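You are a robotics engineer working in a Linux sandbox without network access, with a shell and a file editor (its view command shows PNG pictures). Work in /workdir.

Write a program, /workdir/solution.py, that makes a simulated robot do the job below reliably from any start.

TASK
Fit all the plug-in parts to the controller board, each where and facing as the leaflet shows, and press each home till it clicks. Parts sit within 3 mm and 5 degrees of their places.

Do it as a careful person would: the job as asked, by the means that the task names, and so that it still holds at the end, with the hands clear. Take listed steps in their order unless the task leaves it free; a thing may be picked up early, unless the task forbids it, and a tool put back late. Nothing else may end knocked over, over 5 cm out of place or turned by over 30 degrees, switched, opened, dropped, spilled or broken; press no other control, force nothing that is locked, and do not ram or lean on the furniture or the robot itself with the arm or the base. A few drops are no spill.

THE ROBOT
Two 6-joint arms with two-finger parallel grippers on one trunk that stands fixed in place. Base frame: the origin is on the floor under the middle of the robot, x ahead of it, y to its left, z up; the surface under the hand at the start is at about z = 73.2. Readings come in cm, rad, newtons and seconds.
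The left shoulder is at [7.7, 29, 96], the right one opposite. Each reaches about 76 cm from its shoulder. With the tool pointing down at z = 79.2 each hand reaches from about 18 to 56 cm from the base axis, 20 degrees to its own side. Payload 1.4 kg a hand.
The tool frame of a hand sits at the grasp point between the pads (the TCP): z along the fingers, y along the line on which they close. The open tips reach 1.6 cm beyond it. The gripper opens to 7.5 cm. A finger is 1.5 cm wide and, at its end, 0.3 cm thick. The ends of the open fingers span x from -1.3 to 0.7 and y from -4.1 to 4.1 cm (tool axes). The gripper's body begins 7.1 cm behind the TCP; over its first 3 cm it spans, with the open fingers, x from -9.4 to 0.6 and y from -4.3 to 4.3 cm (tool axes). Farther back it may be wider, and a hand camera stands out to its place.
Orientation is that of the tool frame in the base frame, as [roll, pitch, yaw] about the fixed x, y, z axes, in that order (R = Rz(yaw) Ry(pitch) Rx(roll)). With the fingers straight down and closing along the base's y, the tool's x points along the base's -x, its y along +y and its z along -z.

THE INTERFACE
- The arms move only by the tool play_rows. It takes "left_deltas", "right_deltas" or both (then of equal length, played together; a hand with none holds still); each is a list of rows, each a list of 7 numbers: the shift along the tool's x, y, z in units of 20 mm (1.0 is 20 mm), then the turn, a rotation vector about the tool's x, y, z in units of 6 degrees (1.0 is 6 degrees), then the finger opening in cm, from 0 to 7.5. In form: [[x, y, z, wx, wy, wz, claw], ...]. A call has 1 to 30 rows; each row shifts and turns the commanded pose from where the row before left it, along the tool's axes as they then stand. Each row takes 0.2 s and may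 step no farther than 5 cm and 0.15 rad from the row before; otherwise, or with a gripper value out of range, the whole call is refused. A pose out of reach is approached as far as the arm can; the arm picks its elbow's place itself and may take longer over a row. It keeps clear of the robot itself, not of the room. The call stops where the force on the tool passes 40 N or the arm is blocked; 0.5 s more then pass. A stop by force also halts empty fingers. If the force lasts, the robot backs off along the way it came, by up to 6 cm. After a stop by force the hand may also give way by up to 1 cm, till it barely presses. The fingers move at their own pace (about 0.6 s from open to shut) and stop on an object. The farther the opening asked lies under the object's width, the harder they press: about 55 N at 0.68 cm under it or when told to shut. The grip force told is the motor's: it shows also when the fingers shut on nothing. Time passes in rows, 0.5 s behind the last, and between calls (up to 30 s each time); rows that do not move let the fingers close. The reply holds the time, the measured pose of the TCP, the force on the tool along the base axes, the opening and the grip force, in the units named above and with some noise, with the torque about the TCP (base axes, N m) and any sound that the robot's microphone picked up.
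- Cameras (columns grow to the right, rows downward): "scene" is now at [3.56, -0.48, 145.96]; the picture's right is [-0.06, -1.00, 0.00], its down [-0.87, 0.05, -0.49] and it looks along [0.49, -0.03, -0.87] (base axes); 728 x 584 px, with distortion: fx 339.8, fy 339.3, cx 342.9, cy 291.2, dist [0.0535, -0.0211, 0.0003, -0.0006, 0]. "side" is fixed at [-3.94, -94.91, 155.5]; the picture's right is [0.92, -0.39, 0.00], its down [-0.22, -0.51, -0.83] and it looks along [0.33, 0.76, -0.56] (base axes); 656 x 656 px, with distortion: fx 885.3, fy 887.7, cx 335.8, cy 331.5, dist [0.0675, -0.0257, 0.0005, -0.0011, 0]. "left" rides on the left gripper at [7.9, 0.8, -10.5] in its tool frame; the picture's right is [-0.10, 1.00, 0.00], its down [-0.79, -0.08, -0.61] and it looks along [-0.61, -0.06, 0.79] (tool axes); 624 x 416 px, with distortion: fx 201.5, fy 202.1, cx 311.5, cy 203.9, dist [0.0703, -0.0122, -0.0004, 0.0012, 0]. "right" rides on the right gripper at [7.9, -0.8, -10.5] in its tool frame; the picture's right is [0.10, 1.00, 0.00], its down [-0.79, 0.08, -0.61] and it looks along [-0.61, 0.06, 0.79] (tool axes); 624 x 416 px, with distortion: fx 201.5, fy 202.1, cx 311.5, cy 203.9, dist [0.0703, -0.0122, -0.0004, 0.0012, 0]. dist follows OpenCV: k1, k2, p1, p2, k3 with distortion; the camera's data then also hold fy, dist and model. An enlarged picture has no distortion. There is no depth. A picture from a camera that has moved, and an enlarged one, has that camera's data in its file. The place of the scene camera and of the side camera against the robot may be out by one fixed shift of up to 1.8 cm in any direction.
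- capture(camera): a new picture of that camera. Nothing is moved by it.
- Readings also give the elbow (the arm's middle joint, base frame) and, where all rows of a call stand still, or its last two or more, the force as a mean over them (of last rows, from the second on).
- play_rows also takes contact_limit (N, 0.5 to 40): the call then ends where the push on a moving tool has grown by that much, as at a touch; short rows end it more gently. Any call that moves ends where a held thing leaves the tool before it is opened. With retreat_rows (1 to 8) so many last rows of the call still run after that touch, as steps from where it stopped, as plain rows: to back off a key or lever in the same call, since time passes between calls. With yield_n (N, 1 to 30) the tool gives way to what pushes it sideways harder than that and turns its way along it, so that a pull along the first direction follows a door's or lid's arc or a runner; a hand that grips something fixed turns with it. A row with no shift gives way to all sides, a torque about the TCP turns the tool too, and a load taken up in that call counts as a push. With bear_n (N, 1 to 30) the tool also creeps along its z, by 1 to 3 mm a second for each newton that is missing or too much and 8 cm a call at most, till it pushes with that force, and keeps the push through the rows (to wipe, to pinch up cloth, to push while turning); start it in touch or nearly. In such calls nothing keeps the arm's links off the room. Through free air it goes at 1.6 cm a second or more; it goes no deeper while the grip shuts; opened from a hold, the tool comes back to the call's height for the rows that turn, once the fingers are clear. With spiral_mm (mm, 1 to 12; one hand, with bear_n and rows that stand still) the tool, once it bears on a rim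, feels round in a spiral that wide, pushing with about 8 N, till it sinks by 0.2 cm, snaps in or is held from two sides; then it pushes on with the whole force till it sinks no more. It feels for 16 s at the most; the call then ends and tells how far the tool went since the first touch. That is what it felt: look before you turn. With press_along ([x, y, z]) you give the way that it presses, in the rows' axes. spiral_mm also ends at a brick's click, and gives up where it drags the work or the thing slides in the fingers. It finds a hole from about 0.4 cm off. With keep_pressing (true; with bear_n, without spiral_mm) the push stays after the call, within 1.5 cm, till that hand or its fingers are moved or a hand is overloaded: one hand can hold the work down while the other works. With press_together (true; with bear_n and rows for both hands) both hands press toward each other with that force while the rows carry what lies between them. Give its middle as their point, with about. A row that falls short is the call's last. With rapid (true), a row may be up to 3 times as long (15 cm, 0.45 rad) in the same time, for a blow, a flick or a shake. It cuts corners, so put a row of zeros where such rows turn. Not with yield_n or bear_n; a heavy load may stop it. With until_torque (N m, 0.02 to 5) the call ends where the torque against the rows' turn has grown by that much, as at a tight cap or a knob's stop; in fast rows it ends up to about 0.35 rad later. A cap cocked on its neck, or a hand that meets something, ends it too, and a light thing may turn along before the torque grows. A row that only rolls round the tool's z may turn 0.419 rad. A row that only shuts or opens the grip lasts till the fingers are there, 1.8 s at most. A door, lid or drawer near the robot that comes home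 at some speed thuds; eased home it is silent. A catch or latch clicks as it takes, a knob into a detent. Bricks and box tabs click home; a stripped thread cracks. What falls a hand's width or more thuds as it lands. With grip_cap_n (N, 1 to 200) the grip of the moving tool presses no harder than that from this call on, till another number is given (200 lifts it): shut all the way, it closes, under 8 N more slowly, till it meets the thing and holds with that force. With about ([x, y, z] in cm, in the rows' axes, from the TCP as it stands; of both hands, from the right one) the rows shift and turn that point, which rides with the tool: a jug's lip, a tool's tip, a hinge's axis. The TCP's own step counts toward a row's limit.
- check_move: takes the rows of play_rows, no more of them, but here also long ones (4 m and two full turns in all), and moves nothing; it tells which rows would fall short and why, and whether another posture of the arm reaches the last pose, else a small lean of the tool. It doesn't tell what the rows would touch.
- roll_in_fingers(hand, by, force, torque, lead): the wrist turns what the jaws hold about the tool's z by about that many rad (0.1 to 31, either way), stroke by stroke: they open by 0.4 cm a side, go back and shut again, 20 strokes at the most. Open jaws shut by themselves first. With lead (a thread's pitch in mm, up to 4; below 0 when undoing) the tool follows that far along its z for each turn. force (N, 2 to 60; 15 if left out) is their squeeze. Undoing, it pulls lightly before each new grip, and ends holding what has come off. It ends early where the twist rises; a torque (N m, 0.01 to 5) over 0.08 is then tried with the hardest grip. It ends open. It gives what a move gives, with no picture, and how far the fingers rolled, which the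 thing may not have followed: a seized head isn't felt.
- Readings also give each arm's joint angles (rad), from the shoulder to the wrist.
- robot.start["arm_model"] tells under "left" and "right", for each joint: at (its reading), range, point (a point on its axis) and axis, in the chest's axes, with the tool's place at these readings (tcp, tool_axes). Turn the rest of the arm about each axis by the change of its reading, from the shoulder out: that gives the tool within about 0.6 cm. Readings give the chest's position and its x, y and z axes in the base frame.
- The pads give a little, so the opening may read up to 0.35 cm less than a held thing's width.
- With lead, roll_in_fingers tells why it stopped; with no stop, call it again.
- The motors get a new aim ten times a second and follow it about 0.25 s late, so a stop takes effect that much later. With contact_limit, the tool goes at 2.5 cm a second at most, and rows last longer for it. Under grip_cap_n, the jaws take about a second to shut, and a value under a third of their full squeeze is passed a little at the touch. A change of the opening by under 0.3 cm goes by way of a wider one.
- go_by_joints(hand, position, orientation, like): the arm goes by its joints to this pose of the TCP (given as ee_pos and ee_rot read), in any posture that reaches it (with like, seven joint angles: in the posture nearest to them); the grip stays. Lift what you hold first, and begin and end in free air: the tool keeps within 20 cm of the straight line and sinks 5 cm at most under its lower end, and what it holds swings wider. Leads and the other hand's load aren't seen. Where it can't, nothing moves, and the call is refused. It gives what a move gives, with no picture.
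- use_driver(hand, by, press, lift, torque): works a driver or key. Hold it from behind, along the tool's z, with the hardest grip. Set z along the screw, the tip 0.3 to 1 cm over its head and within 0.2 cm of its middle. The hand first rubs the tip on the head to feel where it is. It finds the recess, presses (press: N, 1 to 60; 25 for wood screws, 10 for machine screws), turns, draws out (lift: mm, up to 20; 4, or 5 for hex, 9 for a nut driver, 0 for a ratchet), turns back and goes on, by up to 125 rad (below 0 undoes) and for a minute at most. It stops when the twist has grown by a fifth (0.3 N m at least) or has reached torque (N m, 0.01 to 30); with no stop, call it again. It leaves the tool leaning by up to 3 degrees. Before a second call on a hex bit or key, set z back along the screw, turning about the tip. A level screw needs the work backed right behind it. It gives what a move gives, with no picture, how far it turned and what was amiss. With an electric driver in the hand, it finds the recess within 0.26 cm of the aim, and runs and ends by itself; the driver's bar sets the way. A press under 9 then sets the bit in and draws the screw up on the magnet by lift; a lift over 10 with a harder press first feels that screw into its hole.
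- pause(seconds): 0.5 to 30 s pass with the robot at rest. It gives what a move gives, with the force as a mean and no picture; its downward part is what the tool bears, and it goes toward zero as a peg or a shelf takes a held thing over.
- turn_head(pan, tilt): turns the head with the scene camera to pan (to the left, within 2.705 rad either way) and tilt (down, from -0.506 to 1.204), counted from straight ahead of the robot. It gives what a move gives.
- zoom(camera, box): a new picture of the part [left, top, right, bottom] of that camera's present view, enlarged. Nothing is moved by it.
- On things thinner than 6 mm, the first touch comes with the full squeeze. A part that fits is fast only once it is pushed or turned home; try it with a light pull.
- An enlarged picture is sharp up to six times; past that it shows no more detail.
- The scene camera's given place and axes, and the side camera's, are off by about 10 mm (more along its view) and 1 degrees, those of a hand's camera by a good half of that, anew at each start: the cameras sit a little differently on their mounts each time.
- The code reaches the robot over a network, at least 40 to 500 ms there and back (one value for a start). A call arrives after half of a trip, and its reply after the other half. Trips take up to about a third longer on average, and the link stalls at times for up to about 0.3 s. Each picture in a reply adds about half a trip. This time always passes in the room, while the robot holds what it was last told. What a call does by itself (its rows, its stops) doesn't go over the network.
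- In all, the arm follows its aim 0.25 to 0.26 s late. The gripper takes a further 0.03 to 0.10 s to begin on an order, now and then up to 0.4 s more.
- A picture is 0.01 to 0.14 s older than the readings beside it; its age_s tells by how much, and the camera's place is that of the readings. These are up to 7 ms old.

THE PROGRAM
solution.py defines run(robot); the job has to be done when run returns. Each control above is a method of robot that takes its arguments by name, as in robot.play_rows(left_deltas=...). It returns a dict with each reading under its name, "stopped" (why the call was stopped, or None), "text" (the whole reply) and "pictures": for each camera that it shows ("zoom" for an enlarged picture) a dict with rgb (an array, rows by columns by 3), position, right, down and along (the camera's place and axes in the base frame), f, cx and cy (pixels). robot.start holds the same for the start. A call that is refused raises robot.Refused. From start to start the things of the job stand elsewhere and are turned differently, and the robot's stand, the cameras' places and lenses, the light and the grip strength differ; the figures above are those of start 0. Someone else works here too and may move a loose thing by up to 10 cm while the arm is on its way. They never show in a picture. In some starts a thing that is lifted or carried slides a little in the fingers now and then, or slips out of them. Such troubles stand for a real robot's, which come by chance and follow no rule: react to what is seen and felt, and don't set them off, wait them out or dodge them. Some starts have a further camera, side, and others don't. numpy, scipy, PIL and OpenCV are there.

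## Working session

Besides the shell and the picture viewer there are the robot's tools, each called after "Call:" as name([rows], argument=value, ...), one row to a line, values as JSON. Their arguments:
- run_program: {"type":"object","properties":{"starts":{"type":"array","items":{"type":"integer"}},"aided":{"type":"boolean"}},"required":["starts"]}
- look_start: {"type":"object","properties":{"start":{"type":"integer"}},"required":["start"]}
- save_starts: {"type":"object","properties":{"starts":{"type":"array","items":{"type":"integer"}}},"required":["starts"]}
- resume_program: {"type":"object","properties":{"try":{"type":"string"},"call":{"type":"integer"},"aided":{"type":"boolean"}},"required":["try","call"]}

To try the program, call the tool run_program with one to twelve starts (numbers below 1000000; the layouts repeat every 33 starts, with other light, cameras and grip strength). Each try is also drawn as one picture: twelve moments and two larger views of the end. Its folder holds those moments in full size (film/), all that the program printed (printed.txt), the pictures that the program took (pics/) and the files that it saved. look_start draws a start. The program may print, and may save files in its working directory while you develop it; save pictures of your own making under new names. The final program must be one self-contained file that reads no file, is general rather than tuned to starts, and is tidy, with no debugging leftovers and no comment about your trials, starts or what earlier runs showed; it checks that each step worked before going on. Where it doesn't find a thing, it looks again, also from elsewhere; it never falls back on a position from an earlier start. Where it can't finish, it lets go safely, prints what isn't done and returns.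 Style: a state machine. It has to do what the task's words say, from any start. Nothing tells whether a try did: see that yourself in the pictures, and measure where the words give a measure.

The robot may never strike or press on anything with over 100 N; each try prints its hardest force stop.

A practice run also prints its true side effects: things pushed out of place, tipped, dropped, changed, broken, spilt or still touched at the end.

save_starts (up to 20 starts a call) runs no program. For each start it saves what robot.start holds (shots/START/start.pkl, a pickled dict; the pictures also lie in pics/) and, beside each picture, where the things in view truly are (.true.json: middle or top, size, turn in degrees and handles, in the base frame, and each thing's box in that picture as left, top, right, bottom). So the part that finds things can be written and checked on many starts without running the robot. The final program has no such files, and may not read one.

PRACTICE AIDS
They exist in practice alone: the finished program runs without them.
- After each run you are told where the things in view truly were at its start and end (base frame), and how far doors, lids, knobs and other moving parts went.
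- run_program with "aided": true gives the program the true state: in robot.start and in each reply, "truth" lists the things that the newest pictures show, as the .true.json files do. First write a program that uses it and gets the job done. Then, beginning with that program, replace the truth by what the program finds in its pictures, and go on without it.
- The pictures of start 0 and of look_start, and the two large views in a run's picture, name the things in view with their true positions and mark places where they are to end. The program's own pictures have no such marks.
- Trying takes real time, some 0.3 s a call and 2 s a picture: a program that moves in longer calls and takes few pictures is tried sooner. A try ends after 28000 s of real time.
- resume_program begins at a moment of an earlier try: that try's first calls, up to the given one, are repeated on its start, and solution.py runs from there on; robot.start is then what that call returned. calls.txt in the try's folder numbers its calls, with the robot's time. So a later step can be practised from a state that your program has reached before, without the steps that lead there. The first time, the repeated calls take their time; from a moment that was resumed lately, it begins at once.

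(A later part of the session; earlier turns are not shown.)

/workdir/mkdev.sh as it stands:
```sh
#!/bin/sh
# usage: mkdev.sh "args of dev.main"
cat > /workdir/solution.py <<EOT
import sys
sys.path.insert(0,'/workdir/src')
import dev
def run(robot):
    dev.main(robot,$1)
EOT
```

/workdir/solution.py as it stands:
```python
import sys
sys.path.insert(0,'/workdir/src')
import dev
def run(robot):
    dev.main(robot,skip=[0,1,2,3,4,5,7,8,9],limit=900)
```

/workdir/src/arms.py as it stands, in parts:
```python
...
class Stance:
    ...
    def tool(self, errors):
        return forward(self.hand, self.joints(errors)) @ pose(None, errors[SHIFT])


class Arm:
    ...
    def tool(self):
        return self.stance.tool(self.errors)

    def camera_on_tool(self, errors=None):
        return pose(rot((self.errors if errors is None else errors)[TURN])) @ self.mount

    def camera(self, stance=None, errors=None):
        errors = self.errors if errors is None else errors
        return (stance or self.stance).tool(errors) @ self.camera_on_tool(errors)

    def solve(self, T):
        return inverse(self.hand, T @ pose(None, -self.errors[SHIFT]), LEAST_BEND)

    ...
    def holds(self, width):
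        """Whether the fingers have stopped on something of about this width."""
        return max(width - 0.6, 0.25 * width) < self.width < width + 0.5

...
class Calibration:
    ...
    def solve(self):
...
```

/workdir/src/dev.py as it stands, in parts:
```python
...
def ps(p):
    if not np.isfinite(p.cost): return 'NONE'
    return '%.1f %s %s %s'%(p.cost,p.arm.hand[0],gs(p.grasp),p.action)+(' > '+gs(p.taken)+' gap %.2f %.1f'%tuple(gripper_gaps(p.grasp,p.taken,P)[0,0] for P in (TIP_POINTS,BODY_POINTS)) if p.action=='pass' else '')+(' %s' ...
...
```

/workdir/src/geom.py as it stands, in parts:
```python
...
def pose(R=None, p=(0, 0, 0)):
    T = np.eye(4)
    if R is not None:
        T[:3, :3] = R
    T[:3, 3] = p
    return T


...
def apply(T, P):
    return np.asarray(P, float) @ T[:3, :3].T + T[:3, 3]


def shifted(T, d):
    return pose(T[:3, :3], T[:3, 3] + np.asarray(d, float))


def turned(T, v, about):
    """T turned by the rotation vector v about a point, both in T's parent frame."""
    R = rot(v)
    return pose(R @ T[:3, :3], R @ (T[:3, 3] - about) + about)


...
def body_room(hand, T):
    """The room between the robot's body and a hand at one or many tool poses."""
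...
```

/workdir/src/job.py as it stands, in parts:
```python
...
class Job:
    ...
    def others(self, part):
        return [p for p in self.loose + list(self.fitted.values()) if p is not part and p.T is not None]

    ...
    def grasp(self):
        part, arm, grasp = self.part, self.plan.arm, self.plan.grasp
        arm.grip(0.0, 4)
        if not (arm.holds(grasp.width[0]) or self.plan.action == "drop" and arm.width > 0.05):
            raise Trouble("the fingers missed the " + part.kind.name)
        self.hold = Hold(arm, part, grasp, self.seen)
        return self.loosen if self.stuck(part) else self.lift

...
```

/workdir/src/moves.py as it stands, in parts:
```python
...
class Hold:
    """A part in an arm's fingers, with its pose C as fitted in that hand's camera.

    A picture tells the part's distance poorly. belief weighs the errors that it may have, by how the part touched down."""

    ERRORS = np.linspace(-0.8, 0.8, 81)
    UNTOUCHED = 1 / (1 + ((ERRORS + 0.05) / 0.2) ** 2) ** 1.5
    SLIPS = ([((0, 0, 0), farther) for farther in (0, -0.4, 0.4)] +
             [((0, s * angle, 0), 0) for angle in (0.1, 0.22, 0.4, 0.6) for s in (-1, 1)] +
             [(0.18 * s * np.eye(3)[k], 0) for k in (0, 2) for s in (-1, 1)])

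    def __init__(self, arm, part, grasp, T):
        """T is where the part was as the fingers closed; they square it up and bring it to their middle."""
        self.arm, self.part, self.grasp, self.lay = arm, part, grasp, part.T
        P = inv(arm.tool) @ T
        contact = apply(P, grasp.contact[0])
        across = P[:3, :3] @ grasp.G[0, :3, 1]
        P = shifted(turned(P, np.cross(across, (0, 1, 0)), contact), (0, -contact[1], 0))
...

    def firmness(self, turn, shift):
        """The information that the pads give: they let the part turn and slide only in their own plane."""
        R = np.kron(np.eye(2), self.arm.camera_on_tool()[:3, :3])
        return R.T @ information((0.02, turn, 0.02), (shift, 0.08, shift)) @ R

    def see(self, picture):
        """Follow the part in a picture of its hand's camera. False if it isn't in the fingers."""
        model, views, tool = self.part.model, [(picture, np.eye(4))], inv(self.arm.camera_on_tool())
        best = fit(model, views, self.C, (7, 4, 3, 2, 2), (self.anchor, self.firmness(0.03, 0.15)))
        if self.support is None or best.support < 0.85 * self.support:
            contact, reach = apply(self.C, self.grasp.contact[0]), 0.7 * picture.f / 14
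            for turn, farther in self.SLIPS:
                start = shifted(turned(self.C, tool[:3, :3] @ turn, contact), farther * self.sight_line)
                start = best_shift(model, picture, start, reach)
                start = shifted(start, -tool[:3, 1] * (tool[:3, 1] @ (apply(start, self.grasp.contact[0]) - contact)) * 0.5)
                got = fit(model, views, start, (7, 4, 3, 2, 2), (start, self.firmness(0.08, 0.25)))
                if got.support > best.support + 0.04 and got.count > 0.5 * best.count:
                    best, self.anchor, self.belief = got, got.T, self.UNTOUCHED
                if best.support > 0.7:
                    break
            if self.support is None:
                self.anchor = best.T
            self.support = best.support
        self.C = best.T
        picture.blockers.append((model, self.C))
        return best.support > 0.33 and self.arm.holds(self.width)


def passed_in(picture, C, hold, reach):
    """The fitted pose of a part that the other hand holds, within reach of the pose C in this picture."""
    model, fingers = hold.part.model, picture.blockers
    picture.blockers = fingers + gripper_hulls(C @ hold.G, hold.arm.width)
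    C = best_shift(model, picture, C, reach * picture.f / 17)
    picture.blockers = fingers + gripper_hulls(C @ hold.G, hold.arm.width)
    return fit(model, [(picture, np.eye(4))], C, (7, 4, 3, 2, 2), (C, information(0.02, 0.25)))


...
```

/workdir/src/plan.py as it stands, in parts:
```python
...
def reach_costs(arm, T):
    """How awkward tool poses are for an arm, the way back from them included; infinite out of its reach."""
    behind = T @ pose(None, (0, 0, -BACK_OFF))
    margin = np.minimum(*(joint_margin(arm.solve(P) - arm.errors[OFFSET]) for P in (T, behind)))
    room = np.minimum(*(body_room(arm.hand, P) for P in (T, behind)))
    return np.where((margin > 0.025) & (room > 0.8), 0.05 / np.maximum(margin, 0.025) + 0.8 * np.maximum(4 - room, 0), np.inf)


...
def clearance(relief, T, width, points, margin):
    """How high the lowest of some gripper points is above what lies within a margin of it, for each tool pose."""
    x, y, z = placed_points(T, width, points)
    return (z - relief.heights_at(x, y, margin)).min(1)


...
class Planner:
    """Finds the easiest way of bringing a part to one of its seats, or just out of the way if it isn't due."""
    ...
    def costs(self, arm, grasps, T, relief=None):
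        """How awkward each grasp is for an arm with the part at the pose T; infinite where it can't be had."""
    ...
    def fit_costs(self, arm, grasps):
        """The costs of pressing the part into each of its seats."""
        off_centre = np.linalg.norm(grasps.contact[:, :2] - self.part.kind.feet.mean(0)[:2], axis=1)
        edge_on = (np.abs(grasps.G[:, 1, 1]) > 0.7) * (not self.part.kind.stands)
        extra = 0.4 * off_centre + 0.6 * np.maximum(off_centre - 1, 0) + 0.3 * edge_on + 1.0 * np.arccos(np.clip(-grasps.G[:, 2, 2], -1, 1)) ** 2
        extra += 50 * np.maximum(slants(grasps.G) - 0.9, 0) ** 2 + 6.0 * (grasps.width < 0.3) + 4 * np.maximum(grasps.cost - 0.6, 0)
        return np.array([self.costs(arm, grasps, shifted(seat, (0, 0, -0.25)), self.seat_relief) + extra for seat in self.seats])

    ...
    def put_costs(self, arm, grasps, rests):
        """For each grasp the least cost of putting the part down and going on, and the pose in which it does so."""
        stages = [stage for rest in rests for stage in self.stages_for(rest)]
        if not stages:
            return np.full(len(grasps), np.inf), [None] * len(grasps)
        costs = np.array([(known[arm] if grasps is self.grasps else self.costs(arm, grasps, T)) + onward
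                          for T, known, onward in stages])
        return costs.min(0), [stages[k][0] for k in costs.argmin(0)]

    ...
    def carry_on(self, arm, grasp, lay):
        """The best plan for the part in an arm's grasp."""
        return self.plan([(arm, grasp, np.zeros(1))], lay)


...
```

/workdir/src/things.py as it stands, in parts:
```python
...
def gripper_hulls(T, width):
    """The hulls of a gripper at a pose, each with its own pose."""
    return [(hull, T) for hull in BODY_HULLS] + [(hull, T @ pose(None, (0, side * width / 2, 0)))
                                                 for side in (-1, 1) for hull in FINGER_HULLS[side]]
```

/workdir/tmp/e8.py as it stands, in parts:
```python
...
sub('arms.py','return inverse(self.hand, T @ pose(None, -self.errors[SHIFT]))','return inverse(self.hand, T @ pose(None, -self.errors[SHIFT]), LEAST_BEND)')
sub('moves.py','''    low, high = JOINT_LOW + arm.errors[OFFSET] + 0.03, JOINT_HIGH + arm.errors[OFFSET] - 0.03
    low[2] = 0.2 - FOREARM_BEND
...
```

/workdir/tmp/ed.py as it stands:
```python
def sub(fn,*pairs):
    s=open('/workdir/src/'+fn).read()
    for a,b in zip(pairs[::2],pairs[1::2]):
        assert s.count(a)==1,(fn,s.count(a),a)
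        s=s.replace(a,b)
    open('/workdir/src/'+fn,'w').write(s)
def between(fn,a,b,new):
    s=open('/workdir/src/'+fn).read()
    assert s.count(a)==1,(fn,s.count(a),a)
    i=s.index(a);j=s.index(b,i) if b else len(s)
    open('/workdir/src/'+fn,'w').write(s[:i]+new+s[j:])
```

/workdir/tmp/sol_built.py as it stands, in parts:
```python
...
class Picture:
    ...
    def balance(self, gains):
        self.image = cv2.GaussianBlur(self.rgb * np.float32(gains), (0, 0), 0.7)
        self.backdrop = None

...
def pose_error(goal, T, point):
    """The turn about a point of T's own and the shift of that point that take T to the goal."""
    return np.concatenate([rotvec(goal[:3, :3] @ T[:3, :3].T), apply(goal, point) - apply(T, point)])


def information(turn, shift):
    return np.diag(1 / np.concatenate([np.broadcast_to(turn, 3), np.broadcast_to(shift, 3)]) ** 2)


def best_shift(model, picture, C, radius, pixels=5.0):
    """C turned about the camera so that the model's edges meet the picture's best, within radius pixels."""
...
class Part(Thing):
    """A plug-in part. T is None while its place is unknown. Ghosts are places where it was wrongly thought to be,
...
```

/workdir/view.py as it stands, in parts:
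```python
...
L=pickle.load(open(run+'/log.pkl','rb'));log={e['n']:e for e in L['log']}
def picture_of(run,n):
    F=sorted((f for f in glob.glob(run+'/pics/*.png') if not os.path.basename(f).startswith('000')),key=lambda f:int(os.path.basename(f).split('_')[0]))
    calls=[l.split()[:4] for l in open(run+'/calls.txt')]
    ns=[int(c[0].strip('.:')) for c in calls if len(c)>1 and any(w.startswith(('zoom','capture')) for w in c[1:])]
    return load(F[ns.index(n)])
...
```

View /workdir/tmp/m.jpg

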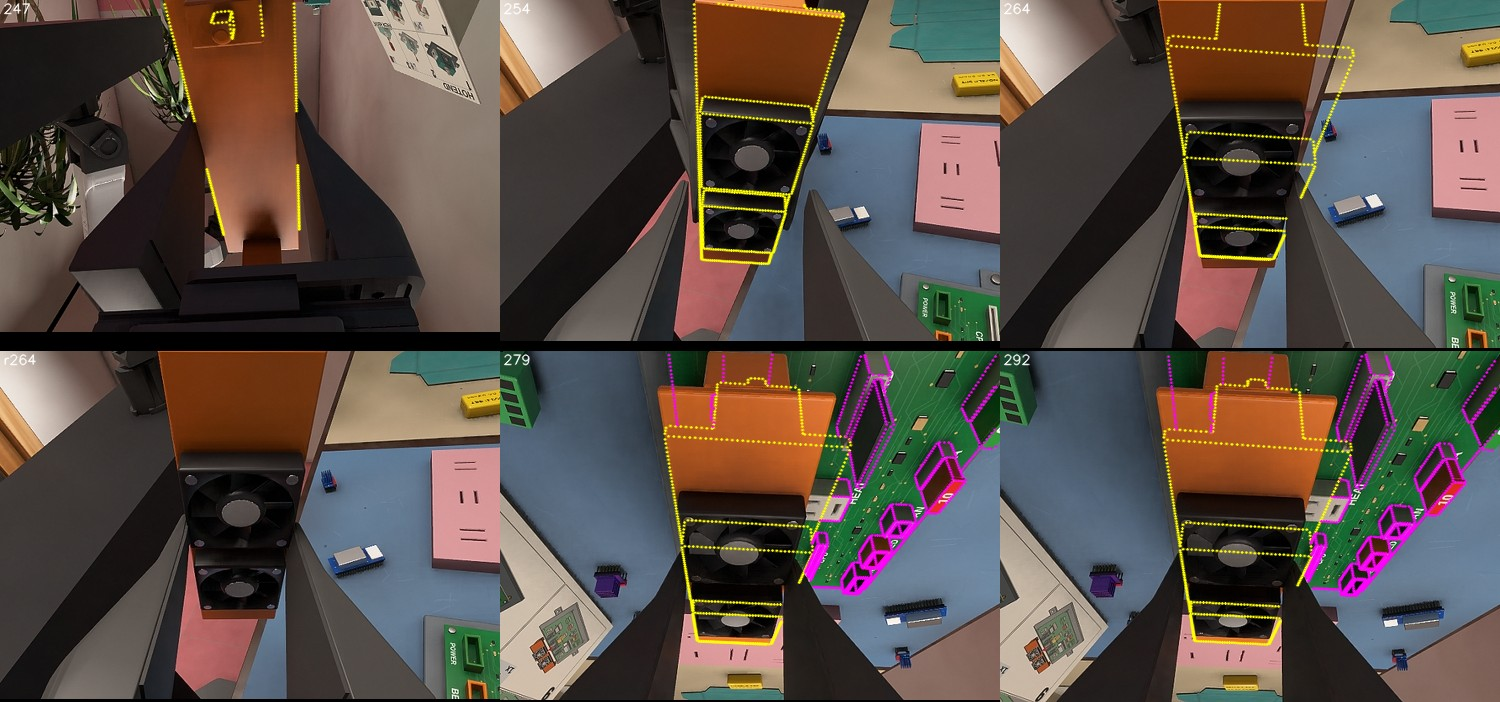

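```bash
cd /workdir; cat src/vision.py
```

```text
from geom import *

# ---------------------------------------------------------------- box models and their fit to pictures

# Material: colour (RGB) of an upper face in ordinary light, darkest and brightest share of it that is to be expected.
MATERIALS = {
    "blue": ((32, 66, 142), 0.3, 1.6), "purple": ((82, 44, 130), 0.3, 1.6),
    "red": ((190, 50, 46), 0.28, 1.4), "yellow": ((214, 175, 45), 0.3, 1.35),
    "orange": ((222, 123, 50), 0.3, 1.35), "green": ((60, 148, 80), 0.26, 1.5),
    "grey": ((146, 149, 159), 0.3, 1.4), "white": ((205, 205, 206), 0.3, 1.4),
    "black": ((44, 44, 48), 0.2, 1.9), "gold": ((105, 90, 48), 0.25, 2.0),
    "silver": ((160, 160, 164), 0.3, 1.7), "pcb": ((42, 110, 65), 0.35, 1.6),
    "steel": ((84, 92, 103), 0.35, 1.6), "pink": ((189, 137, 151), 0.35, 1.3),
}
MATERIAL_INDEX = {name: i for i, name in enumerate(MATERIALS)}
COLOURS = np.array([m[0] for m in MATERIALS.values()], np.float32)
SHADES = np.array([m[1:] for m in MATERIALS.values()], np.float32)
GREY = np.full(3, 1 / 3, np.float32)
CORNERS = np.array([(i, j, k) for i in (0, 1) for j in (0, 1) for k in (0, 1)], float)


def tint_misfit(rgb, colour, shade, sheen=0.38):
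    """How far colours are from what a colour can look like in shade or with some sheen; 1 is doubtful."""
    level, own_level = rgb @ GREY, colour @ GREY + 1e-3
    tint, own_tint = rgb - level[..., None], colour - own_level[..., None]
    plain = level / own_level
    by_tint = dot(tint, own_tint) / (dot(own_tint, own_tint) + 1e-3)
    rest = tint - np.clip(by_tint, (1 - sheen) * plain, 1.2 * plain)[..., None] * own_tint
    off_level = np.log((plain + 0.02) / np.clip(plain + 0.02, shade[..., 0], shade[..., 1])) / 0.25
    return np.sqrt(dot(rest, rest) / (0.13 * level + 5.0) ** 2 + off_level ** 2)


def colour_misfit(rgb, material):
    return tint_misfit(rgb, COLOURS[material], SHADES[material])


class Picture:
    """An undistorted picture with its camera's told pose T."""

    def __init__(self, rgb, f, cx, cy, T):
        self.rgb, self.f, self.c, self.T = rgb, f, np.array([cx, cy], float), T
        self.size = np.array(rgb.shape[1::-1])
        self.blockers = []
        self.balance(1.0)

    def balance(self, gains):
        self.image = cv2.GaussianBlur(self.rgb * np.float32(gains), (0, 0), 0.7)
        self.backdrop = None

    @classmethod
    def of(cls, p):
        axes = Rotation.from_matrix(np.column_stack([p["right"], p["down"], p["along"]])).as_matrix()
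        return cls(np.ascontiguousarray(p["rgb"]), p["f"], p["cx"], p["cy"], pose(axes, p["position"]))

    def project(self, P):
        return self.c + self.f * P[..., :2] / np.maximum(P[..., 2:], 0.5)

    def rays(self, uv):
        return np.concatenate([(uv - self.c) / self.f, np.ones(uv.shape[:-1] + (1,))], -1)

    def inside(self, uv, margin=0.0):
        return np.all((uv >= margin) & (uv <= self.size - 1 - margin), axis=-1)

    def sample(self, uv):
        flat = uv.reshape(len(uv), -1, 2).astype(np.float32)
        got = cv2.remap(self.image, flat, None, cv2.INTER_LINEAR, borderMode=cv2.BORDER_REPLICATE)
        return got.reshape(uv.shape[:-1] + (3,))

    def hidden(self, P):
        """Which points (camera frame) lie behind one of the blockers."""
        out = np.zeros(len(P), bool)
        for blocker, C in self.blockers:
            out |= blocker.depths(C, P / P[:, 2:]) < P[:, 2] - 0.06
        return out


class Model:
    """A rigid thing of boxes: (x0, x1, y0, y1, z0, z1, material[, weight of its edges])."""

    def __init__(self, boxes):
        self.boxes = boxes
        spans = np.array([b[:6] for b in boxes], float).reshape(-1, 3, 2)
        self.lo, self.hi = spans.min(2), spans.max(2)
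        self.material = np.array([MATERIAL_INDEX[b[6]] for b in boxes])
        self.weight = np.array([b[7] if len(b) > 7 else 1.0 for b in boxes])
        self.low, self.high = self.lo.min(0), self.hi.max(0)
        self.centre = (self.low + self.high) / 2
        self.radius = np.linalg.norm(self.high - self.low) / 2
        self.corners = (self.lo[:, None] + CORNERS * (self.hi - self.lo)[:, None]).reshape(-1, 3)
        self.outline = self.low + CORNERS * (self.high - self.low)
        self.sampled = {}

    def cast(self, C, rays):
        """Depth, box and face (0..5) that each camera ray meets first; C is the model's pose in the camera."""
        if len(rays) > 8000:
            return tuple(map(np.concatenate, zip(self.cast(C, rays[:8000]), self.cast(C, rays[8000:]))))
        origin = inv(C)[:3, 3].astype(np.float32)
        d = (rays @ C[:3, :3]).astype(np.float32)
        step = 1 / np.where(np.abs(d) < 1e-7, np.float32(1e-7), d)
        lo, hi = self.lo.astype(np.float32) - origin, self.hi.astype(np.float32) - origin
        near, far, entries = None, None, []
        for k in range(3):
            a, b = step[:, k, None] * lo[:, k], step[:, k, None] * hi[:, k]
            entries.append(np.minimum(a, b))
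            near = entries[k] if k == 0 else np.maximum(near, entries[k])
            far = np.maximum(a, b) if k == 0 else np.minimum(far, np.maximum(a, b))
        near = np.where((near < far) & (near > 0), near, np.inf)
        box = near.argmin(1)
        rows = np.arange(len(d))
        depth = near[rows, box]
        axis = np.argmax([e[rows, box] for e in entries], axis=0)
        return depth, np.where(np.isfinite(depth), box, -1), 2 * axis + (d[rows, axis] < 0)

    def depths(self, C, rays):
        return self.cast(C, rays)[0]

    def edge_points(self, spacing):
        """Points along all box edges: box, place in the box (0..1 each way) and the edge's axis."""
        key = round(2 * math.log2(spacing))
        if key not in self.sampled:
            box, place, axis = [], [], []
            for i in np.flatnonzero(self.weight > 0):
                for a in range(3):
                    n = int((self.hi[i, a] - self.lo[i, a]) / 2 ** (key / 2) + 0.3)
                    if n:
                        p = np.repeat(CORNERS[CORNERS[:, a] == 0], n, axis=0)
                        p[:, a] = np.tile((np.arange(n) + 0.75) / (n + 0.5), 4)
                        box.append(np.full(4 * n, i))
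                        place.append(p)
                        axis.append(np.full(4 * n, a))
            self.sampled[key] = tuple(np.concatenate(x) for x in (box, place, axis))
        return self.sampled[key]

    def points(self, box, place):
        return self.lo[box] + place * (self.hi[box] - self.lo[box])


class Edges:
    """The points of a model's edges that a picture should show, with the materials on their two sides."""

    def __init__(self, model, picture, C, pixels=5.0):
        distance = max(apply(C, model.centre)[2], 5.0)
        box, place, axis = model.edge_points(pixels * distance / picture.f)
        P = model.points(box, place)
        eye = inv(C)[:3, 3]
        facing = np.where(place == 0, eye < P, np.where(place == 1, eye > P, False)).any(1)
        Q = apply(C, P)
        keep = facing & (Q[:, 2] > 3) & picture.inside(picture.project(Q), 4)
        keep[keep] = ~picture.hidden(Q[keep])
        box, place, axis, P, Q = box[keep], place[keep], axis[keep], P[keep], Q[keep]
        uv = picture.project(Q)
        normal = edge_normals(picture, C, Q, axis)
        (da, ba, fa), (db, bb, fb) = (model.cast(C, picture.rays(uv + s * normal * 0.0015 * picture.f / distance))
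                                      for s in (-1, 1))
        ma, mb = np.where(ba >= 0, model.material[ba], -1), np.where(bb >= 0, model.material[bb], -1)
        seen = np.abs(np.minimum(da, db) - Q[:, 2]) < 0.025
        seen &= (ma != mb) | (fa != fb)
        seen &= np.abs((C[:3, :3].T[axis] * Q).sum(1)) < 0.97 * np.linalg.norm(Q, axis=1)
        self.box, self.place, self.axis, self.P = box[seen], place[seen], axis[seen], P[seen]
        self.sides = np.column_stack([ma, mb])[seen]
        self.faces = np.column_stack([fa, fb])[seen]
        self.weight = model.weight[self.box] * np.where(ma == mb, 0.5, 1.0)[seen]

    def search(self, picture, C, reach):
        """Where each point's edge lies in the picture: pixels, normals and how clear the find is (0..1)."""
        Q = apply(C, self.P)
        uv, normal = picture.project(Q), edge_normals(picture, C, Q, self.axis)
        n = int(math.ceil(reach)) + 1
        steps = np.arange(-n - 2, n + 3, dtype=np.float32)
        line = uv[:, None] + steps[:, None] * normal[:, None]
        along = 1.2 * normal[:, None, ::-1] * (1, -1)
        rgb = (picture.sample(line) + picture.sample(line + along) + picture.sample(line - along)) / 3
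        slope = np.linalg.norm(rgb[:, 3:-1] - rgb[:, 1:-3], axis=2)
        score = slope / (slope + 0.1 * rgb[:, 2:-2].mean(2) + 8.0)
        for side, colours in enumerate((rgb[:, :-4], rgb[:, 4:])):
            material = self.sides[:, side, None]
            fits = 1 / (1 + (colour_misfit(colours, np.maximum(material, 0)) / 1.5) ** 2)
            score *= np.where(material >= 0, 0.1 + 0.9 * fits, 0.8)
        expected = COLOURS[self.sides[:, 1]] - COLOURS[self.sides[:, 0]]
        known = (self.sides >= 0).all(1) & (self.sides[:, 0] != self.sides[:, 1])
        against = np.einsum("ksc,kc->ks", rgb[:, 3:-1] - rgb[:, 1:-3], expected) < 0
        score = np.where(known[:, None] & against, 0.4 * score, score)[:, 1:-1]
        peak = (slope[:, 1:-1] >= slope[:, :-2]) & (slope[:, 1:-1] > slope[:, 2:])
        offsets = steps[3:-3]
        best = np.argmax(score * peak * np.exp(-0.7 * (offsets / reach) ** 2), axis=1)
        rows = np.arange(len(uv))
        a, b, c = (slope[rows, best + k] for k in range(3))
        shift = offsets[best] + np.clip(0.5 * (a - c) / np.minimum(a - 2 * b + c, -1e-6), -0.5, 0.5)
        return uv + shift[:, None] * normal, normal, (score * peak)[rows, best]


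def edge_normals(picture, C, Q, axis):
    t = picture.project(Q + 0.01 * C[:3, :3].T[axis]) - picture.project(Q)
    t /= np.linalg.norm(t, axis=1, keepdims=True) + 1e-12
    return t[:, ::-1] * (1, -1)


def edge_system(picture, Q, found, normal, pivot):
    """Pixel misses along the normals, and their change with a turn about the pivot and a shift (camera axes)."""
    miss = ((found - picture.project(Q)) * normal).sum(1)
    g = np.column_stack([normal, -(normal * Q[:, :2]).sum(1) / Q[:, 2]]) * (picture.f / Q[:, 2:])
    return miss, np.hstack([np.cross(Q - pivot, g), g])


class Fit:
    """A fitted pose T, its information matrix (turn about the model's centre, shift) and the share of edges met."""

    def __init__(self, T, information, support, count):
        self.T, self.information, self.support, self.count = T, information, support, count


def fit(model, views, T, reaches=(8, 5, 3, 2, 2), prior=None, pixels=5.0):
    """Fit the pose T of a model to views: (picture, its camera's pose). prior is (pose, information matrix)."""
    views = [(picture, inv(camera)) for picture, camera in views]
    H, support, count, edges, placed = np.zeros((6, 6)), 0.0, 0, None, None
    for reach in reaches:
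        if placed is None or angle_between(placed, T) > 0.04 or np.linalg.norm(placed[:3, 3] - T[:3, 3]) > 0.25:
            edges, placed = [Edges(model, picture, V @ T, pixels) for picture, V in views], T
        used = [(picture, V, e, e.search(picture, V @ T, reach)) for (picture, V), e in zip(views, edges) if len(e.P)]
        count = sum(len(e.P) for e in edges)
        if count < 8:
            return Fit(T, np.zeros((6, 6)), 0.0, count)
        for scale in (reach * 0.6, reach * 0.35, reach * 0.25):
            centre = apply(T, model.centre)
            H, b, met, total = np.zeros((6, 6)), np.zeros(6), 0.0, 0.0
            for picture, V, e, (found, normal, clear) in used:
                miss, J = edge_system(picture, apply(V @ T, e.P), found, normal, apply(V, centre))
                J = np.hstack([J[:, :3] @ V[:3, :3], J[:, 3:] @ V[:3, :3]])
                w = e.weight * clear / (1 + (miss / max(scale, 0.6)) ** 2) ** 2
                H += J.T @ (J * w[:, None]) * 0.5
                b += J.T @ (miss * w) * 0.5
                met += np.sum(e.weight * np.minimum(clear / 0.3, 1) / (1 + (miss / 1.2) ** 4))
                total += e.weight.sum()
            support = met / total
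            A = H + np.diag([3.0, 3.0, 3.0, 1.0, 1.0, 1.0])
            if prior is not None:
                A = A + prior[1]
                b = b + prior[1] @ pose_error(prior[0], T, model.centre)
            step = np.linalg.solve(A, b)
            T = shifted(turned(T, step[:3], centre), step[3:])
    return Fit(T, H, support, count)


def pose_error(goal, T, point):
    """The turn about a point of T's own and the shift of that point that take T to the goal."""
    return np.concatenate([rotvec(goal[:3, :3] @ T[:3, :3].T), apply(goal, point) - apply(T, point)])


def information(turn, shift):
    return np.diag(1 / np.concatenate([np.broadcast_to(turn, 3), np.broadcast_to(shift, 3)]) ** 2)


def best_shift(model, picture, C, radius, pixels=5.0):
    """C turned about the camera so that the model's edges meet the picture's best, within radius pixels."""
    e = Edges(model, picture, C, pixels)
    if len(e.P) < 8:
        return C
    Q = apply(C, e.P)
    uv, normal = picture.project(Q), edge_normals(picture, C, Q, e.axis)
    shrink = 2 if radius > 12 else 1
    lo = np.maximum(uv.min(0) - radius - 6, 0).astype(int)
    hi = np.minimum(uv.max(0) + radius + 7, picture.size).astype(int)
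    image = cv2.GaussianBlur(picture.image[lo[1]:hi[1], lo[0]:hi[0]], (0, 0), 0.5 * shrink)[::shrink, ::shrink]
    gx, gy = (cv2.Sobel(image, cv2.CV_32F, 1 - k, k) / 4 for k in (0, 1))
    floor = 0.12 * image.mean(2) + 10
    r = int(radius / shrink)
    pad = r + 3
    maps = []
    for k in range(8):
        g = np.linalg.norm(gx * math.cos(k * math.pi / 8) + gy * math.sin(k * math.pi / 8), axis=2)
        full = np.sqrt((gx ** 2 + gy ** 2).sum(2)) + 1e-3
        maps.append(np.pad(cv2.blur(g / (g + floor) * (g / full) ** 3, (2, 2)), pad))
    likely = {m: np.pad(0.15 + 0.85 / (1 + (colour_misfit(image, m) / 1.5) ** 2), pad)
              for m in np.unique(e.sides[e.sides >= 0])}
    total = np.zeros((2 * r + 1, 2 * r + 1), np.float32)
    direction = np.round(np.arctan2(normal[:, 1], normal[:, 0]) / (math.pi / 8)).astype(int) % 8

    def window(a, p):
        x, y = np.round((p - lo) / shrink).astype(int) + 3
        return a[y:y + 2 * r + 1, x:x + 2 * r + 1]

    for i in np.linspace(0, len(uv) - 1, min(len(uv), 700)).astype(int):
        s = e.weight[i] * window(maps[direction[i]], uv[i])
        for side, sign in enumerate((-1, 1)):
            if e.sides[i, side] >= 0:
                s = s * window(likely[e.sides[i, side]], uv[i] + 2.5 * sign * normal[i])
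        total += s
    y, x = np.unravel_index(np.argmax(total), total.shape)
    middle = uv.mean(0)
    a, b = (unit(picture.rays(p)) for p in (middle, middle + shrink * np.array([x - r, y - r])))
    return turned(C, np.cross(a, b), np.zeros(3))


def find_near(model, picture, C, radius, turns=(0.0,), prior=None, pixels=5.0):
    """The best fit around a roughly known pose C in the camera, tried at several turns about the line of sight."""
    best = None
    for angle in turns:
        centre = apply(C, model.centre)
        start = best_shift(model, picture, turned(C, angle * unit(centre), centre), radius, pixels)
        first = min(12.0, max(3.0, 0.06 * model.radius * picture.f / centre[2]))
        got = fit(model, [(picture, np.eye(4))], start, (first, 0.7 * first, 0.5 * first, 2.5, 2, 2),
                  None if prior is None else (start, prior), pixels)
        if best is None or got.support > best.support:
            best = got
    return best
```

```bash
cd /workdir; cat > tmp/h1.py <<'E'
import sys;sys.argv=[0,sys.argv[1],'m.jpg','500','3']+sys.argv[2:]
sys.path.insert(0,'/workdir')
from view import *
np.set_printoptions(precision=2,suppress=True,linewidth=200)
n=int(sys.argv[5]);e=log[n];p=picture_of(run,n);p.balance(e['gains']);m=KINDS[e['kind']].model
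hulls=gripper_hulls(inv(e['mount']),e['width']);p.blockers=hulls[:1]+hulls[3:]
C=e['C'];tool=inv(e['mount']);contact=apply(C,e['grasp'].contact[0]);print(p.size,p.f,'contact',apply(e['mount'],contact))
import time
for reaches in ((7,4,3,2,2),(20,12,7,4,3,2,2)):
  for a in (0,.1,-.1,.22,-.22):
    for bs in (0,1):
        t0=time.time();s=turned(C,tool[:3,1]*a,contact)
        if bs: s=best_shift(m,p,s,.7*p.f/14)
        R=np.kron(np.eye(2),e['mount'][:3,:3]);I=R.T@information((.02,.08,.02),(.25,.08,.25))@R
        g=fit(m,[(p,np.eye(4))],s,reaches,(s,I));d=pose_error(e['mount']@g.T,e['mount']@C,e['grasp'].contact[0])
        print(reaches[0],a,bs,'%.2f'%g.support,g.count,np.degrees(d[:3]),d[3:],'%.2f'%(time.time()-t0))
E
python tmp/h1.py 032 264
```

```text
[624 414] 409.3 contact [-0.12 -0.    1.15]
7 0 0 0.29 359 [-0.15  0.8   0.12] [ 0.13 -0.05 -0.02] 0.02
7 0 1 0.29 358 [0.22 0.67 0.09] [ 0.16 -0.04  0.01] 0.05
7 0.1 0 0.28 351 [-0.3   4.52 -0.53] [ 0.02 -0.07  0.05] 0.02
7 0.1 1 0.29 322 [ 0.82  4.63 -0.45] [-0.2  -0.17 -0.14] 0.05
7 -0.1 0 0.21 345 [ 0.04 -5.79  0.22] [-0.03 -0.02 -0.09] 0.02
7 -0.1 1 0.27 356 [-0.54 -1.82 -0.83] [0.41 0.21 0.17] 0.05
7 0.22 0 0.34 356 [-0.27 12.78 -1.86] [ 0.02  0.04 -0.03] 0.02
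7 0.22 1 0.28 382 [-1.14  9.9  -0.91] [-0.46  0.29 -0.44] 0.05
7 -0.22 0 0.20 341 [  0.05 -12.84   0.2 ] [ 0.01  0.01 -0.18] 0.02
7 -0.22 1 0.27 299 [  0.87 -11.59   0.21] [-0.19 -0.28 -0.18] 0.05
20 0 0 0.46 324 [-0.09  0.87 -4.53] [ 0.23 -0.01 -0.11] 0.04
20 0 1 0.42 326 [ 0.17  1.27 -3.89] [ 0.31 -0.02 -0.25] 0.06
20 0.1 0 0.55 288 [-0.34  2.52 -4.62] [ 0.06  0.04 -0.09] 0.03
20 0.1 1 0.31 316 [ 0.49  3.63 -0.47] [-0.13 -0.2  -0.32] 0.06
20 -0.1 0 0.31 327 [-0.33  1.44 -1.37] [ 0.3   0.01 -0.27] 0.04
20 -0.1 1 0.38 353 [-1.01  0.35 -2.98] [0.14 0.12 0.07] 0.06
20 0.22 0 0.43 338 [-0.26  9.07 -3.12] [-0.16  0.04  0.05] 0.03
20 0.22 1 0.39 321 [-1.62  9.8  -2.68] [-0.31  0.19 -0.58] 0.06
20 -0.22 0 0.33 346 [ -0.16 -10.47  -2.89] [-0.13 -0.12 -0.28] 0.04
20 -0.22 1 0.31 345 [  1.52 -10.9   -2.39] [-0.1  -0.17 -0.36] 0.06
```

```bash
cd /workdir; cat > tmp/h2.py <<'E'
"""replay carry_on for a logged hold"""
import sys;sys.argv=[0,sys.argv[1],'m.jpg','500','3']+sys.argv[2:]
sys.path.insert(0,'/workdir')
from view import *
import dev
np.set_printoptions(precision=2,suppress=True,linewidth=200)
class A(Arm):
    def __init__(s,h,e): s.hand=h;s.errors=e
arms=[A(h,e) for h,e in zip(SIDE,L['errors'])];b=L['bench']
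def planner_at(n,due=True):
    e=log[n];q=Part(KINDS[e['kind']]);q.T=e['T'];others=[]
    for k,T in e['others']:
        o=Part(KINDS[k]);o.T=T;others.append(o)
    i=next(k for k,s in enumerate(STEPS) if s[1]==e['kind'] and k not in e['fitted']);S=b.board.T@pose(None,STEPS[i][2])
    return e,q,Planner(arms,b,q,others,[S]+[S@pose(rz(np.pi))]*q.kind.reversible,due)
if __name__=='__main__':
    e,q,pl=planner_at(int(sys.argv[5]));arm=arms[e['hand']=='right']
    for G in (e['grasp'].G[0],inv(e['mount']@e['C2'])):
        g=e['grasp'].at(G);print(pl.fit_costs(arm,g).T,dev.ps(pl.carry_on(arm,g,q.T)))
        for S in pl.seats:
            T=(shifted(S,(0,0,-.25))@G)[None];print('  reach',reach_costs(arm,T),arm.solve(T),arm.solve(T@pose(None,(0,0,-4.5))),body_room(arm.hand,T),'body',clearance(pl.relief,T,g.width,BODY_POINTS,.8),'tip',clearance(pl.relief,T,g.width,TIP_POINTS,.1))
E
python tmp/h2.py 032 227
```

```text
[[inf 4.3]] 4.3 r y-30- tip[-0.67, 0.0, 3.63] fit
  reach [inf] [[ 0.73  1.42  0.44  1.66  0.37 -0.74]] [[ 0.76  1.36  0.44  1.73  0.36 -0.72]] [28.83] body [4.19] tip [3.35]
  reach [1.45] [[ 0.3   0.96  1.32  0.68 -0.49  1.94]] [[ 0.25  0.87  1.32  0.79 -0.5   1.89]] [28.45] body [1.59] tip [3.35]
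[[inf inf]] 13.6 r y-30- tip[-0.75, -0.02, 3.59] pass > y+180+ tip[1.59, 0.0, 4.0] gap 0.78 3.1 [37.  2. 87.]
  reach [inf] [[ 0.72  1.41  0.44  1.64  0.34 -0.75]] [[ 0.75  1.35  0.44  1.71  0.34 -0.72]] [28.92] body [4.36] tip [3.32]
  reach [inf] [[ 0.31  0.95  1.33  0.68 -0.46  1.96]] [[ 0.27  0.86  1.33  0.8  -0.46  1.91]] [28.36] body [1.73] tip [3.32]
```

```bash
cd /workdir/tmp; cat > e11.py <<'E'
from ed import *
sub('plan.py',"return np.where((margin > 0.025) & (room > 0.8), 0.05 / np.maximum(margin, 0.025) + 0.8 * np.maximum(4 - room, 0), np.inf)",
"""costs = 0.05 / np.maximum(margin, 0.02) + 35 * np.maximum(0.08 - margin, 0) + 0.8 * np.maximum(4 - room, 0)
    return np.where((margin > 0.012) & (room > 0.8), costs, np.inf)""",
"costs = np.array([(known[arm] if grasps is self.grasps else self.costs(arm, grasps, T)) + onward",
"costs = np.array([(known[arm] if grasps is self.grasps else self.costs(arm, grasps, shifted(T, (0, 0, 0.25)))) + onward")
between('moves.py',"    def see(self, picture):","def passed_in",'''    def see(self, picture):
        """Follow the part in a picture of its hand's camera. False if it isn't in the fingers."""
        model = self.part.model
        best = fit(model, [(picture, np.eye(4))], self.C, (7, 4, 3, 2, 2), (self.anchor, self.firmness(0.03, 0.15)))
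        if self.support is None or best.support < 0.85 * self.support:
            for got in self.slipped(picture):
                if got.support > best.support + 0.04 and got.count > 0.5 * best.count:
                    best, self.anchor, self.belief = got, got.T, self.UNTOUCHED
                if best.support > 0.75:
                    break
            if self.support is None:
                self.anchor = best.T
            self.support = best.support
        self.C = best.T
        picture.blockers.append((model, self.C))
        return best.support > 0.33 and self.arm.holds(self.width)

    def slipped(self, picture):
        """The part's fits to a picture from the ways in which it may have slipped."""
        model, views, tool = self.part.model, [(picture, np.eye(4))], inv(self.arm.camera_on_tool())[:3, :3]
        contact, wide = apply(self.C, self.grasp.contact[0]), np.clip(0.008 * model.radius * picture.f, 7, 22)
        for turn, farther in self.SLIPS:
            start = shifted(turned(self.C, tool @ turn, contact), farther * self.sight_line)
            if model.radius < 4:
                start = best_shift(model, picture, start, 0.05 * picture.f)
                start = shifted(start, -tool[:, 1] * (tool[:, 1] @ (apply(start, self.grasp.contact[0]) - contact)) * 0.5)
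            start = fit(model, views, start, (wide, 0.6 * wide, 4), (start, self.firmness(0.08, 0.25, 0.04))).T
            yield fit(model, views, start, (0.6 * wide, 4, 3, 2, 2), (start, self.firmness(0.06, 0.2)))


''')
sub('moves.py',"def firmness(self, turn, shift):","def firmness(self, turn, shift, wobble=0.02):","information((0.02, turn, 0.02), (shift, 0.08, shift))","information((wobble, turn, wobble), (shift, 0.08, shift))",
"[(0.18 * s * np.eye(3)[k], 0) for k in (0, 2) for s in (-1, 1)])","[(s * angle * np.eye(3)[k], 0) for angle in (0.08, 0.18) for k in (2, 0) for s in (-1, 1)])")
E
python e11.py; cd ..; python tmp/h2.py 032 227 | grep -v reach
cat > tmp/h3.py <<'E'
"""replay Hold.see for the first looks of a run"""
import sys;sys.argv=[0,sys.argv[1],'m.jpg','500','3']+sys.argv[2:]
sys.path.insert(0,'/workdir')
from view import *
import time
np.set_printoptions(precision=2,suppress=True,linewidth=200)
for n,e in log.items():
    if e['state']!='inspect' or 'C2' not in e: continue
    p=picture_of(run,n);p.balance(e['gains']);q=Part(KINDS[e['kind']])
    hulls=gripper_hulls(inv(e['mount']),e['width']);p.blockers=hulls[:1]+hulls[3:]
    class A: width=e['width'];camera_on_tool=lambda s:e['mount'];holds=lambda s,w:True
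    h=Hold.__new__(Hold);h.arm,h.part,h.grasp,h.C,h.anchor,h.width,h.support,h.belief=A(),q,e['grasp'],e['C'],e['C'],e['width'],None,Hold.UNTOUCHED
    t0=time.time();h.see(p);d=[pose_error(e['mount']@C,e['mount']@e['C'],e['grasp'].contact[0]) for C in (h.C,e['C2'])]
    print(n,e['kind'],'%.2f'%h.support,np.degrees(d[0][:3]).round(1),d[0][3:],'| was',np.degrees(d[1][:3]).round(1),d[1][3:],'%.1fs'%(time.time()-t0))
E
python tmp/h3.py 032; python tmp/h3.py 031 | head -50
```

```text
[[ inf 5.89]] 5.9 r y-30- tip[-0.67, 0.0, 3.63] fit
[[ inf 7.47]] 7.5 r y-30- tip[-0.75, -0.02, 3.59] fit
38 card 0.82 [ 0.4  1.8 -0.3] [ 0.03 -0.02 -0.09] | was [ 0.4  1.8 -0.3] [ 0.03 -0.02 -0.09] 0.0s
87 red fuse 0.91 [-0.1  1.3  0.2] [-0.15 -0.01  0.14] | was [-0.   1.4  0.2] [-0.07 -0.02  0.03] 0.0s
142 red fuse 0.86 [ 0.9 -0.4  0.1] [-0.19  0.01  0.26] | was [ 0.3  0.  -0. ] [-0.15  0.01  0.2 ] 0.0s
158 red fuse 0.89 [-0.1 -0.3  0.1] [0.1  0.02 0.06] | was [-0.1 -0.3  0.1] [0.1  0.02 0.06] 0.0s
187 green fuse 0.93 [ 2.7 -0.8 -6.6] [0.03 0.01 0.2 ] | was [-0.7 -0.4 -9.7] [0.05 0.04 0.19] 0.0s
202 green fuse 0.86 [ 0.6 -3.4  0.1] [0.03 0.01 0.06] | was [0.2 0.  0.1] [0.03 0.01 0.03] 0.0s
227 bridge 0.91 [ 0.6  2.  -0.6] [ 0.01 -0.    0.02] | was [ 0.6  2.  -0.6] [ 0.01 -0.    0.02] 0.0s
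247 bridge 0.95 [0.6 1.1 1.3] [ 0.12 -0.02  0.09] | was [-0.1 -0.   0.9] [-0.01  0.    0.  ] 0.0s
264 bridge 0.75 [ 0.4 -0.1 -5.5] [ 0.05 -0.    0.2 ] | was [-1.   9.5 -2.5] [-0.54  0.18 -0.34] 0.0s
434 bridge 0.60 [-0.8  0.  -0.8] [ 0.18 -0.05 -0.14] | was [ 0.4  0.2 -0.1] [ 0.25  0.01 -0.27] 0.4s
450 bridge 0.78 [-0.3 -0.  -0.6] [-0.15  0.    0.15] | was [-0.3 -0.  -0.6] [-0.15  0.    0.15] 0.1s
38 green plug 0.82 [-0.1  0.2  0.2] [-0.03 -0.01  0.06] | was [-0.1  0.2  0.2] [-0.03 -0.01  0.06] 0.0s
67 processor 0.69 [ 0.4  0.2 -0.1] [ 0.14 -0.    0.13] | was [-0.   0.3 -0.2] [ 0.14 -0.01  0.12] 0.8s
80 blue driver 0.76 [-0.  -0.7  0.2] [0.05 0.01 0.03] | was [-0.  -0.7  0.2] [0.05 0.01 0.03] 0.1s
109 blue driver 0.78 [-0.4 -2.3  0.1] [0.1  0.   0.08] | was [-0.2 -2.5  0.1] [0.11 0.01 0.07] 0.2s
135 blue driver 0.70 [-0.2  1.7 -0.7] [ 0.09 -0.    0.2 ] | was [-0.1 -0.8 -0.1] [ 0.09 -0.    0.16] 1.0s
160 purple driver 0.75 [-0.1 -2.3 -0.3] [ 0.11  0.01 -0.05] | was [-0.  -2.5 -0.2] [ 0.12  0.01 -0.07] 0.1s
199 processor 0.70 [ 0.5 -0.3 -0.2] [-0.05 -0.01 -0.03] | was [ 0.5 -0.3 -0.2] [-0.05 -0.01 -0.03] 0.9s
226 relay 0.78 [-0.1  1.5 -0. ] [0.18 0.02 0.05] | was [-0.1  1.5 -0.1] [0.18 0.02 0.05] 0.0s
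275 card 1.00 [ 0.  0. -0.] [ 0.01 -0.01  0.  ] | was [ 0.  0. -0.] [ 0.01 -0.01  0.  ] 0.0s
309 card 1.00 [0.1 1.7 0.2] [-0.01 -0.    0.07] | was [0.1 1.7 0.2] [-0.01 -0.    0.07] 0.0s
324 card 0.88 [ 0.3 -0.2 -0. ] [-0.04  0.   -0.03] | was [ 0.3 -0.2 -0. ] [-0.04  0.   -0.03] 0.0s
541 green plug 0.85 [-0.2  0.2  0.3] [ 0.12 -0.02  0.07] | was [-0.2  0.2  0.3] [ 0.12 -0.02  0.07] 0.0s
590 orange plug 0.76 [ 0.9  0.  -0.8] [-0.15  0.02  0.18] | was [ 0.7 -0.3 -0.4] [-0.04  0.01  0.03] 0.1s
614 grey plug 0.90 [ 0.8 -3.3  0.4] [0.1  0.02 0.04] | was [ 0.4 -3.3 -0.1] [0.1  0.02 0.03] 0.0s
641 red fuse 0.89 [1.1 3.  1.5] [-0.26 -0.02  0.03] | was [0.  3.5 0.3] [-0.17 -0.04 -0.09] 0.0s
885 red fuse 0.80 [-1.9  0.9  0.3] [-0.32  0.    0.39] | was [-0.7 -1.3 -0.1] [-0.07  0.03 -0.05] 0.1s
906 green fuse 0.70 [ 1.9  0.1 -3.3] [ 0.29 -0.02  0.11] | was [ 0.4 -0.6 -0.3] [ 0.28 -0.06  0.15] 0.7s
919 green fuse 0.83 [ 1.1  1.5 -0.1] [-0.25 -0.01 -0.12] | was [0.2 1.3 0. ] [-0.25 -0.01 -0.12] 0.0s
1028 green fuse 0.80 [ 0.6  1.6 -0.2] [-0.32  0.02  0.39] | was [ 0.1 -1.4 -0.1] [-0.04 -0.01 -0.05] 0.1s
1102 bridge 0.85 [-0.1  0.5  0.6] [-0.   -0.03  0.03] | was [-0.1  0.5  0.6] [-0.   -0.03  0.03] 0.0s
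1117 bridge 0.77 [-0.1  0.  -0.1] [-0.01 -0.02  0.06] | was [-0.1  0.  -0.1] [-0.01 -0.02  0.06] 0.1s
1250 bridge 0.75 [-1.  -0.5  0.6] [ 0.06 -0.01 -0.08] | was [-1.  -0.5  0.6] [ 0.06 -0.01 -0.08] 0.1s
```

```bash
cd /workdir/tmp; cat > e12.py <<'E'
from ed import *
sub('moves.py',"""            start = fit(model, views, start, (wide, 0.6 * wide, 4), (start, self.firmness(0.08, 0.25, 0.04))).T
            yield fit(model, views, start, (0.6 * wide, 4, 3, 2, 2), (start, self.firmness(0.06, 0.2)))
""","""            yield fit(model, views, start, (wide, 0.6 * wide, 0.4 * wide, 3, 2, 2), (start, self.firmness(0.08, 0.25)))
""",
"def firmness(self, turn, shift, wobble=0.02):","def firmness(self, turn, shift):",
"        R = np.kron(np.eye(2), self.arm.camera_on_tool()[:3, :3])\n","        R, wobble = np.kron(np.eye(2), self.arm.camera_on_tool()[:3, :3]), 0.015 + 0.004 * self.part.model.radius\n")
E
python e12.py; cd ..; python tmp/h3.py 032 | cut -c1-120; python tmp/h3.py 031 | grep fuse| cut -c1-120; python build.py; wc solution.py; cat build.py
```

```text
38 card 0.82 [ 0.6  1.8 -0.3] [ 0.03 -0.02 -0.09] | was [ 0.4  1.8 -0.3] [ 0.03 -0.02 -0.09] 0.0s
87 red fuse 0.85 [-0.   1.4  0.2] [-0.07 -0.02  0.03] | was [-0.   1.4  0.2] [-0.07 -0.02  0.03] 0.0s
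142 red fuse 0.87 [ 0.3  0.  -0. ] [-0.15  0.01  0.2 ] | was [ 0.3  0.  -0. ] [-0.15  0.01  0.2 ] 0.0s
158 red fuse 0.94 [-0.1 -0.6  0.1] [0.09 0.02 0.08] | was [-0.1 -0.3  0.1] [0.1  0.02 0.06] 0.0s
187 green fuse 0.88 [ 1.1 -0.5 -6.4] [0.06 0.   0.17] | was [-0.7 -0.4 -9.7] [0.05 0.04 0.19] 0.2s
202 green fuse 0.75 [0.2 0.  0.1] [0.03 0.01 0.03] | was [0.2 0.  0.1] [0.03 0.01 0.03] 0.0s
227 bridge 0.90 [ 0.7  2.  -0.5] [ 0.01 -0.    0.02] | was [ 0.6  2.  -0.6] [ 0.01 -0.    0.02] 0.0s
247 bridge 0.93 [-0.3  0.4  1.1] [ 0.01 -0.01  0.03] | was [-0.1 -0.   0.9] [-0.01  0.    0.  ] 0.0s
264 bridge 0.77 [ 0.5 -0.2 -5.5] [0.02 0.   0.23] | was [-1.   9.5 -2.5] [-0.54  0.18 -0.34] 0.1s
434 bridge 0.60 [-0.8 -0.1 -0.9] [ 0.16 -0.05 -0.11] | was [ 0.4  0.2 -0.1] [ 0.25  0.01 -0.27] 0.3s
450 bridge 0.78 [-0.4 -0.  -0.5] [-0.15  0.    0.15] | was [-0.3 -0.  -0.6] [-0.15  0.    0.15] 0.0s
641 red fuse 0.87 [0.  3.5 0.3] [-0.17 -0.04 -0.09] | was [0.  3.5 0.3] [-0.17 -0.04 -0.09] 0.0s
885 red fuse 0.78 [-0.8 -5.4 -0. ] [-0.06  0.03 -0.04] | was [-0.7 -1.3 -0.1] [-0.07  0.03 -0.05] 0.1s
906 green fuse 0.71 [ 0.2  0.4 -4.9] [0.28 0.02 0.12] | was [ 0.4 -0.6 -0.3] [ 0.28 -0.06  0.15] 0.4s
919 green fuse 0.81 [0.2 1.3 0. ] [-0.25 -0.01 -0.12] | was [0.2 1.3 0. ] [-0.25 -0.01 -0.12] 0.0s
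1028 green fuse 0.77 [ 0.1 -1.7 -0.1] [-0.05 -0.01 -0.04] | was [ 0.1 -1.4 -0.1] [-0.04 -0.01 -0.05] 0.0s
  2688  17047 137208 solution.py
"""Concatenates src into one self-contained file: python build.py [out]"""
import sys,re
out=sys.argv[1] if len(sys.argv)>1 else 'solution.py'
parts=[]
for name in 'geom vision things arms scene finder plan moves job'.split():
    text=open('/workdir/src/%s.py'%name).read()
    text=re.sub(r'^from \w+ import \*\n+','',text)
    parts.append(text.strip('\n'))
open(out,'w').write('\n\n\n'.join(parts)+'\n')
```

```bash
cd /workdir; ./mkdev.sh "limit=2200"
```

```text
(no output)
```

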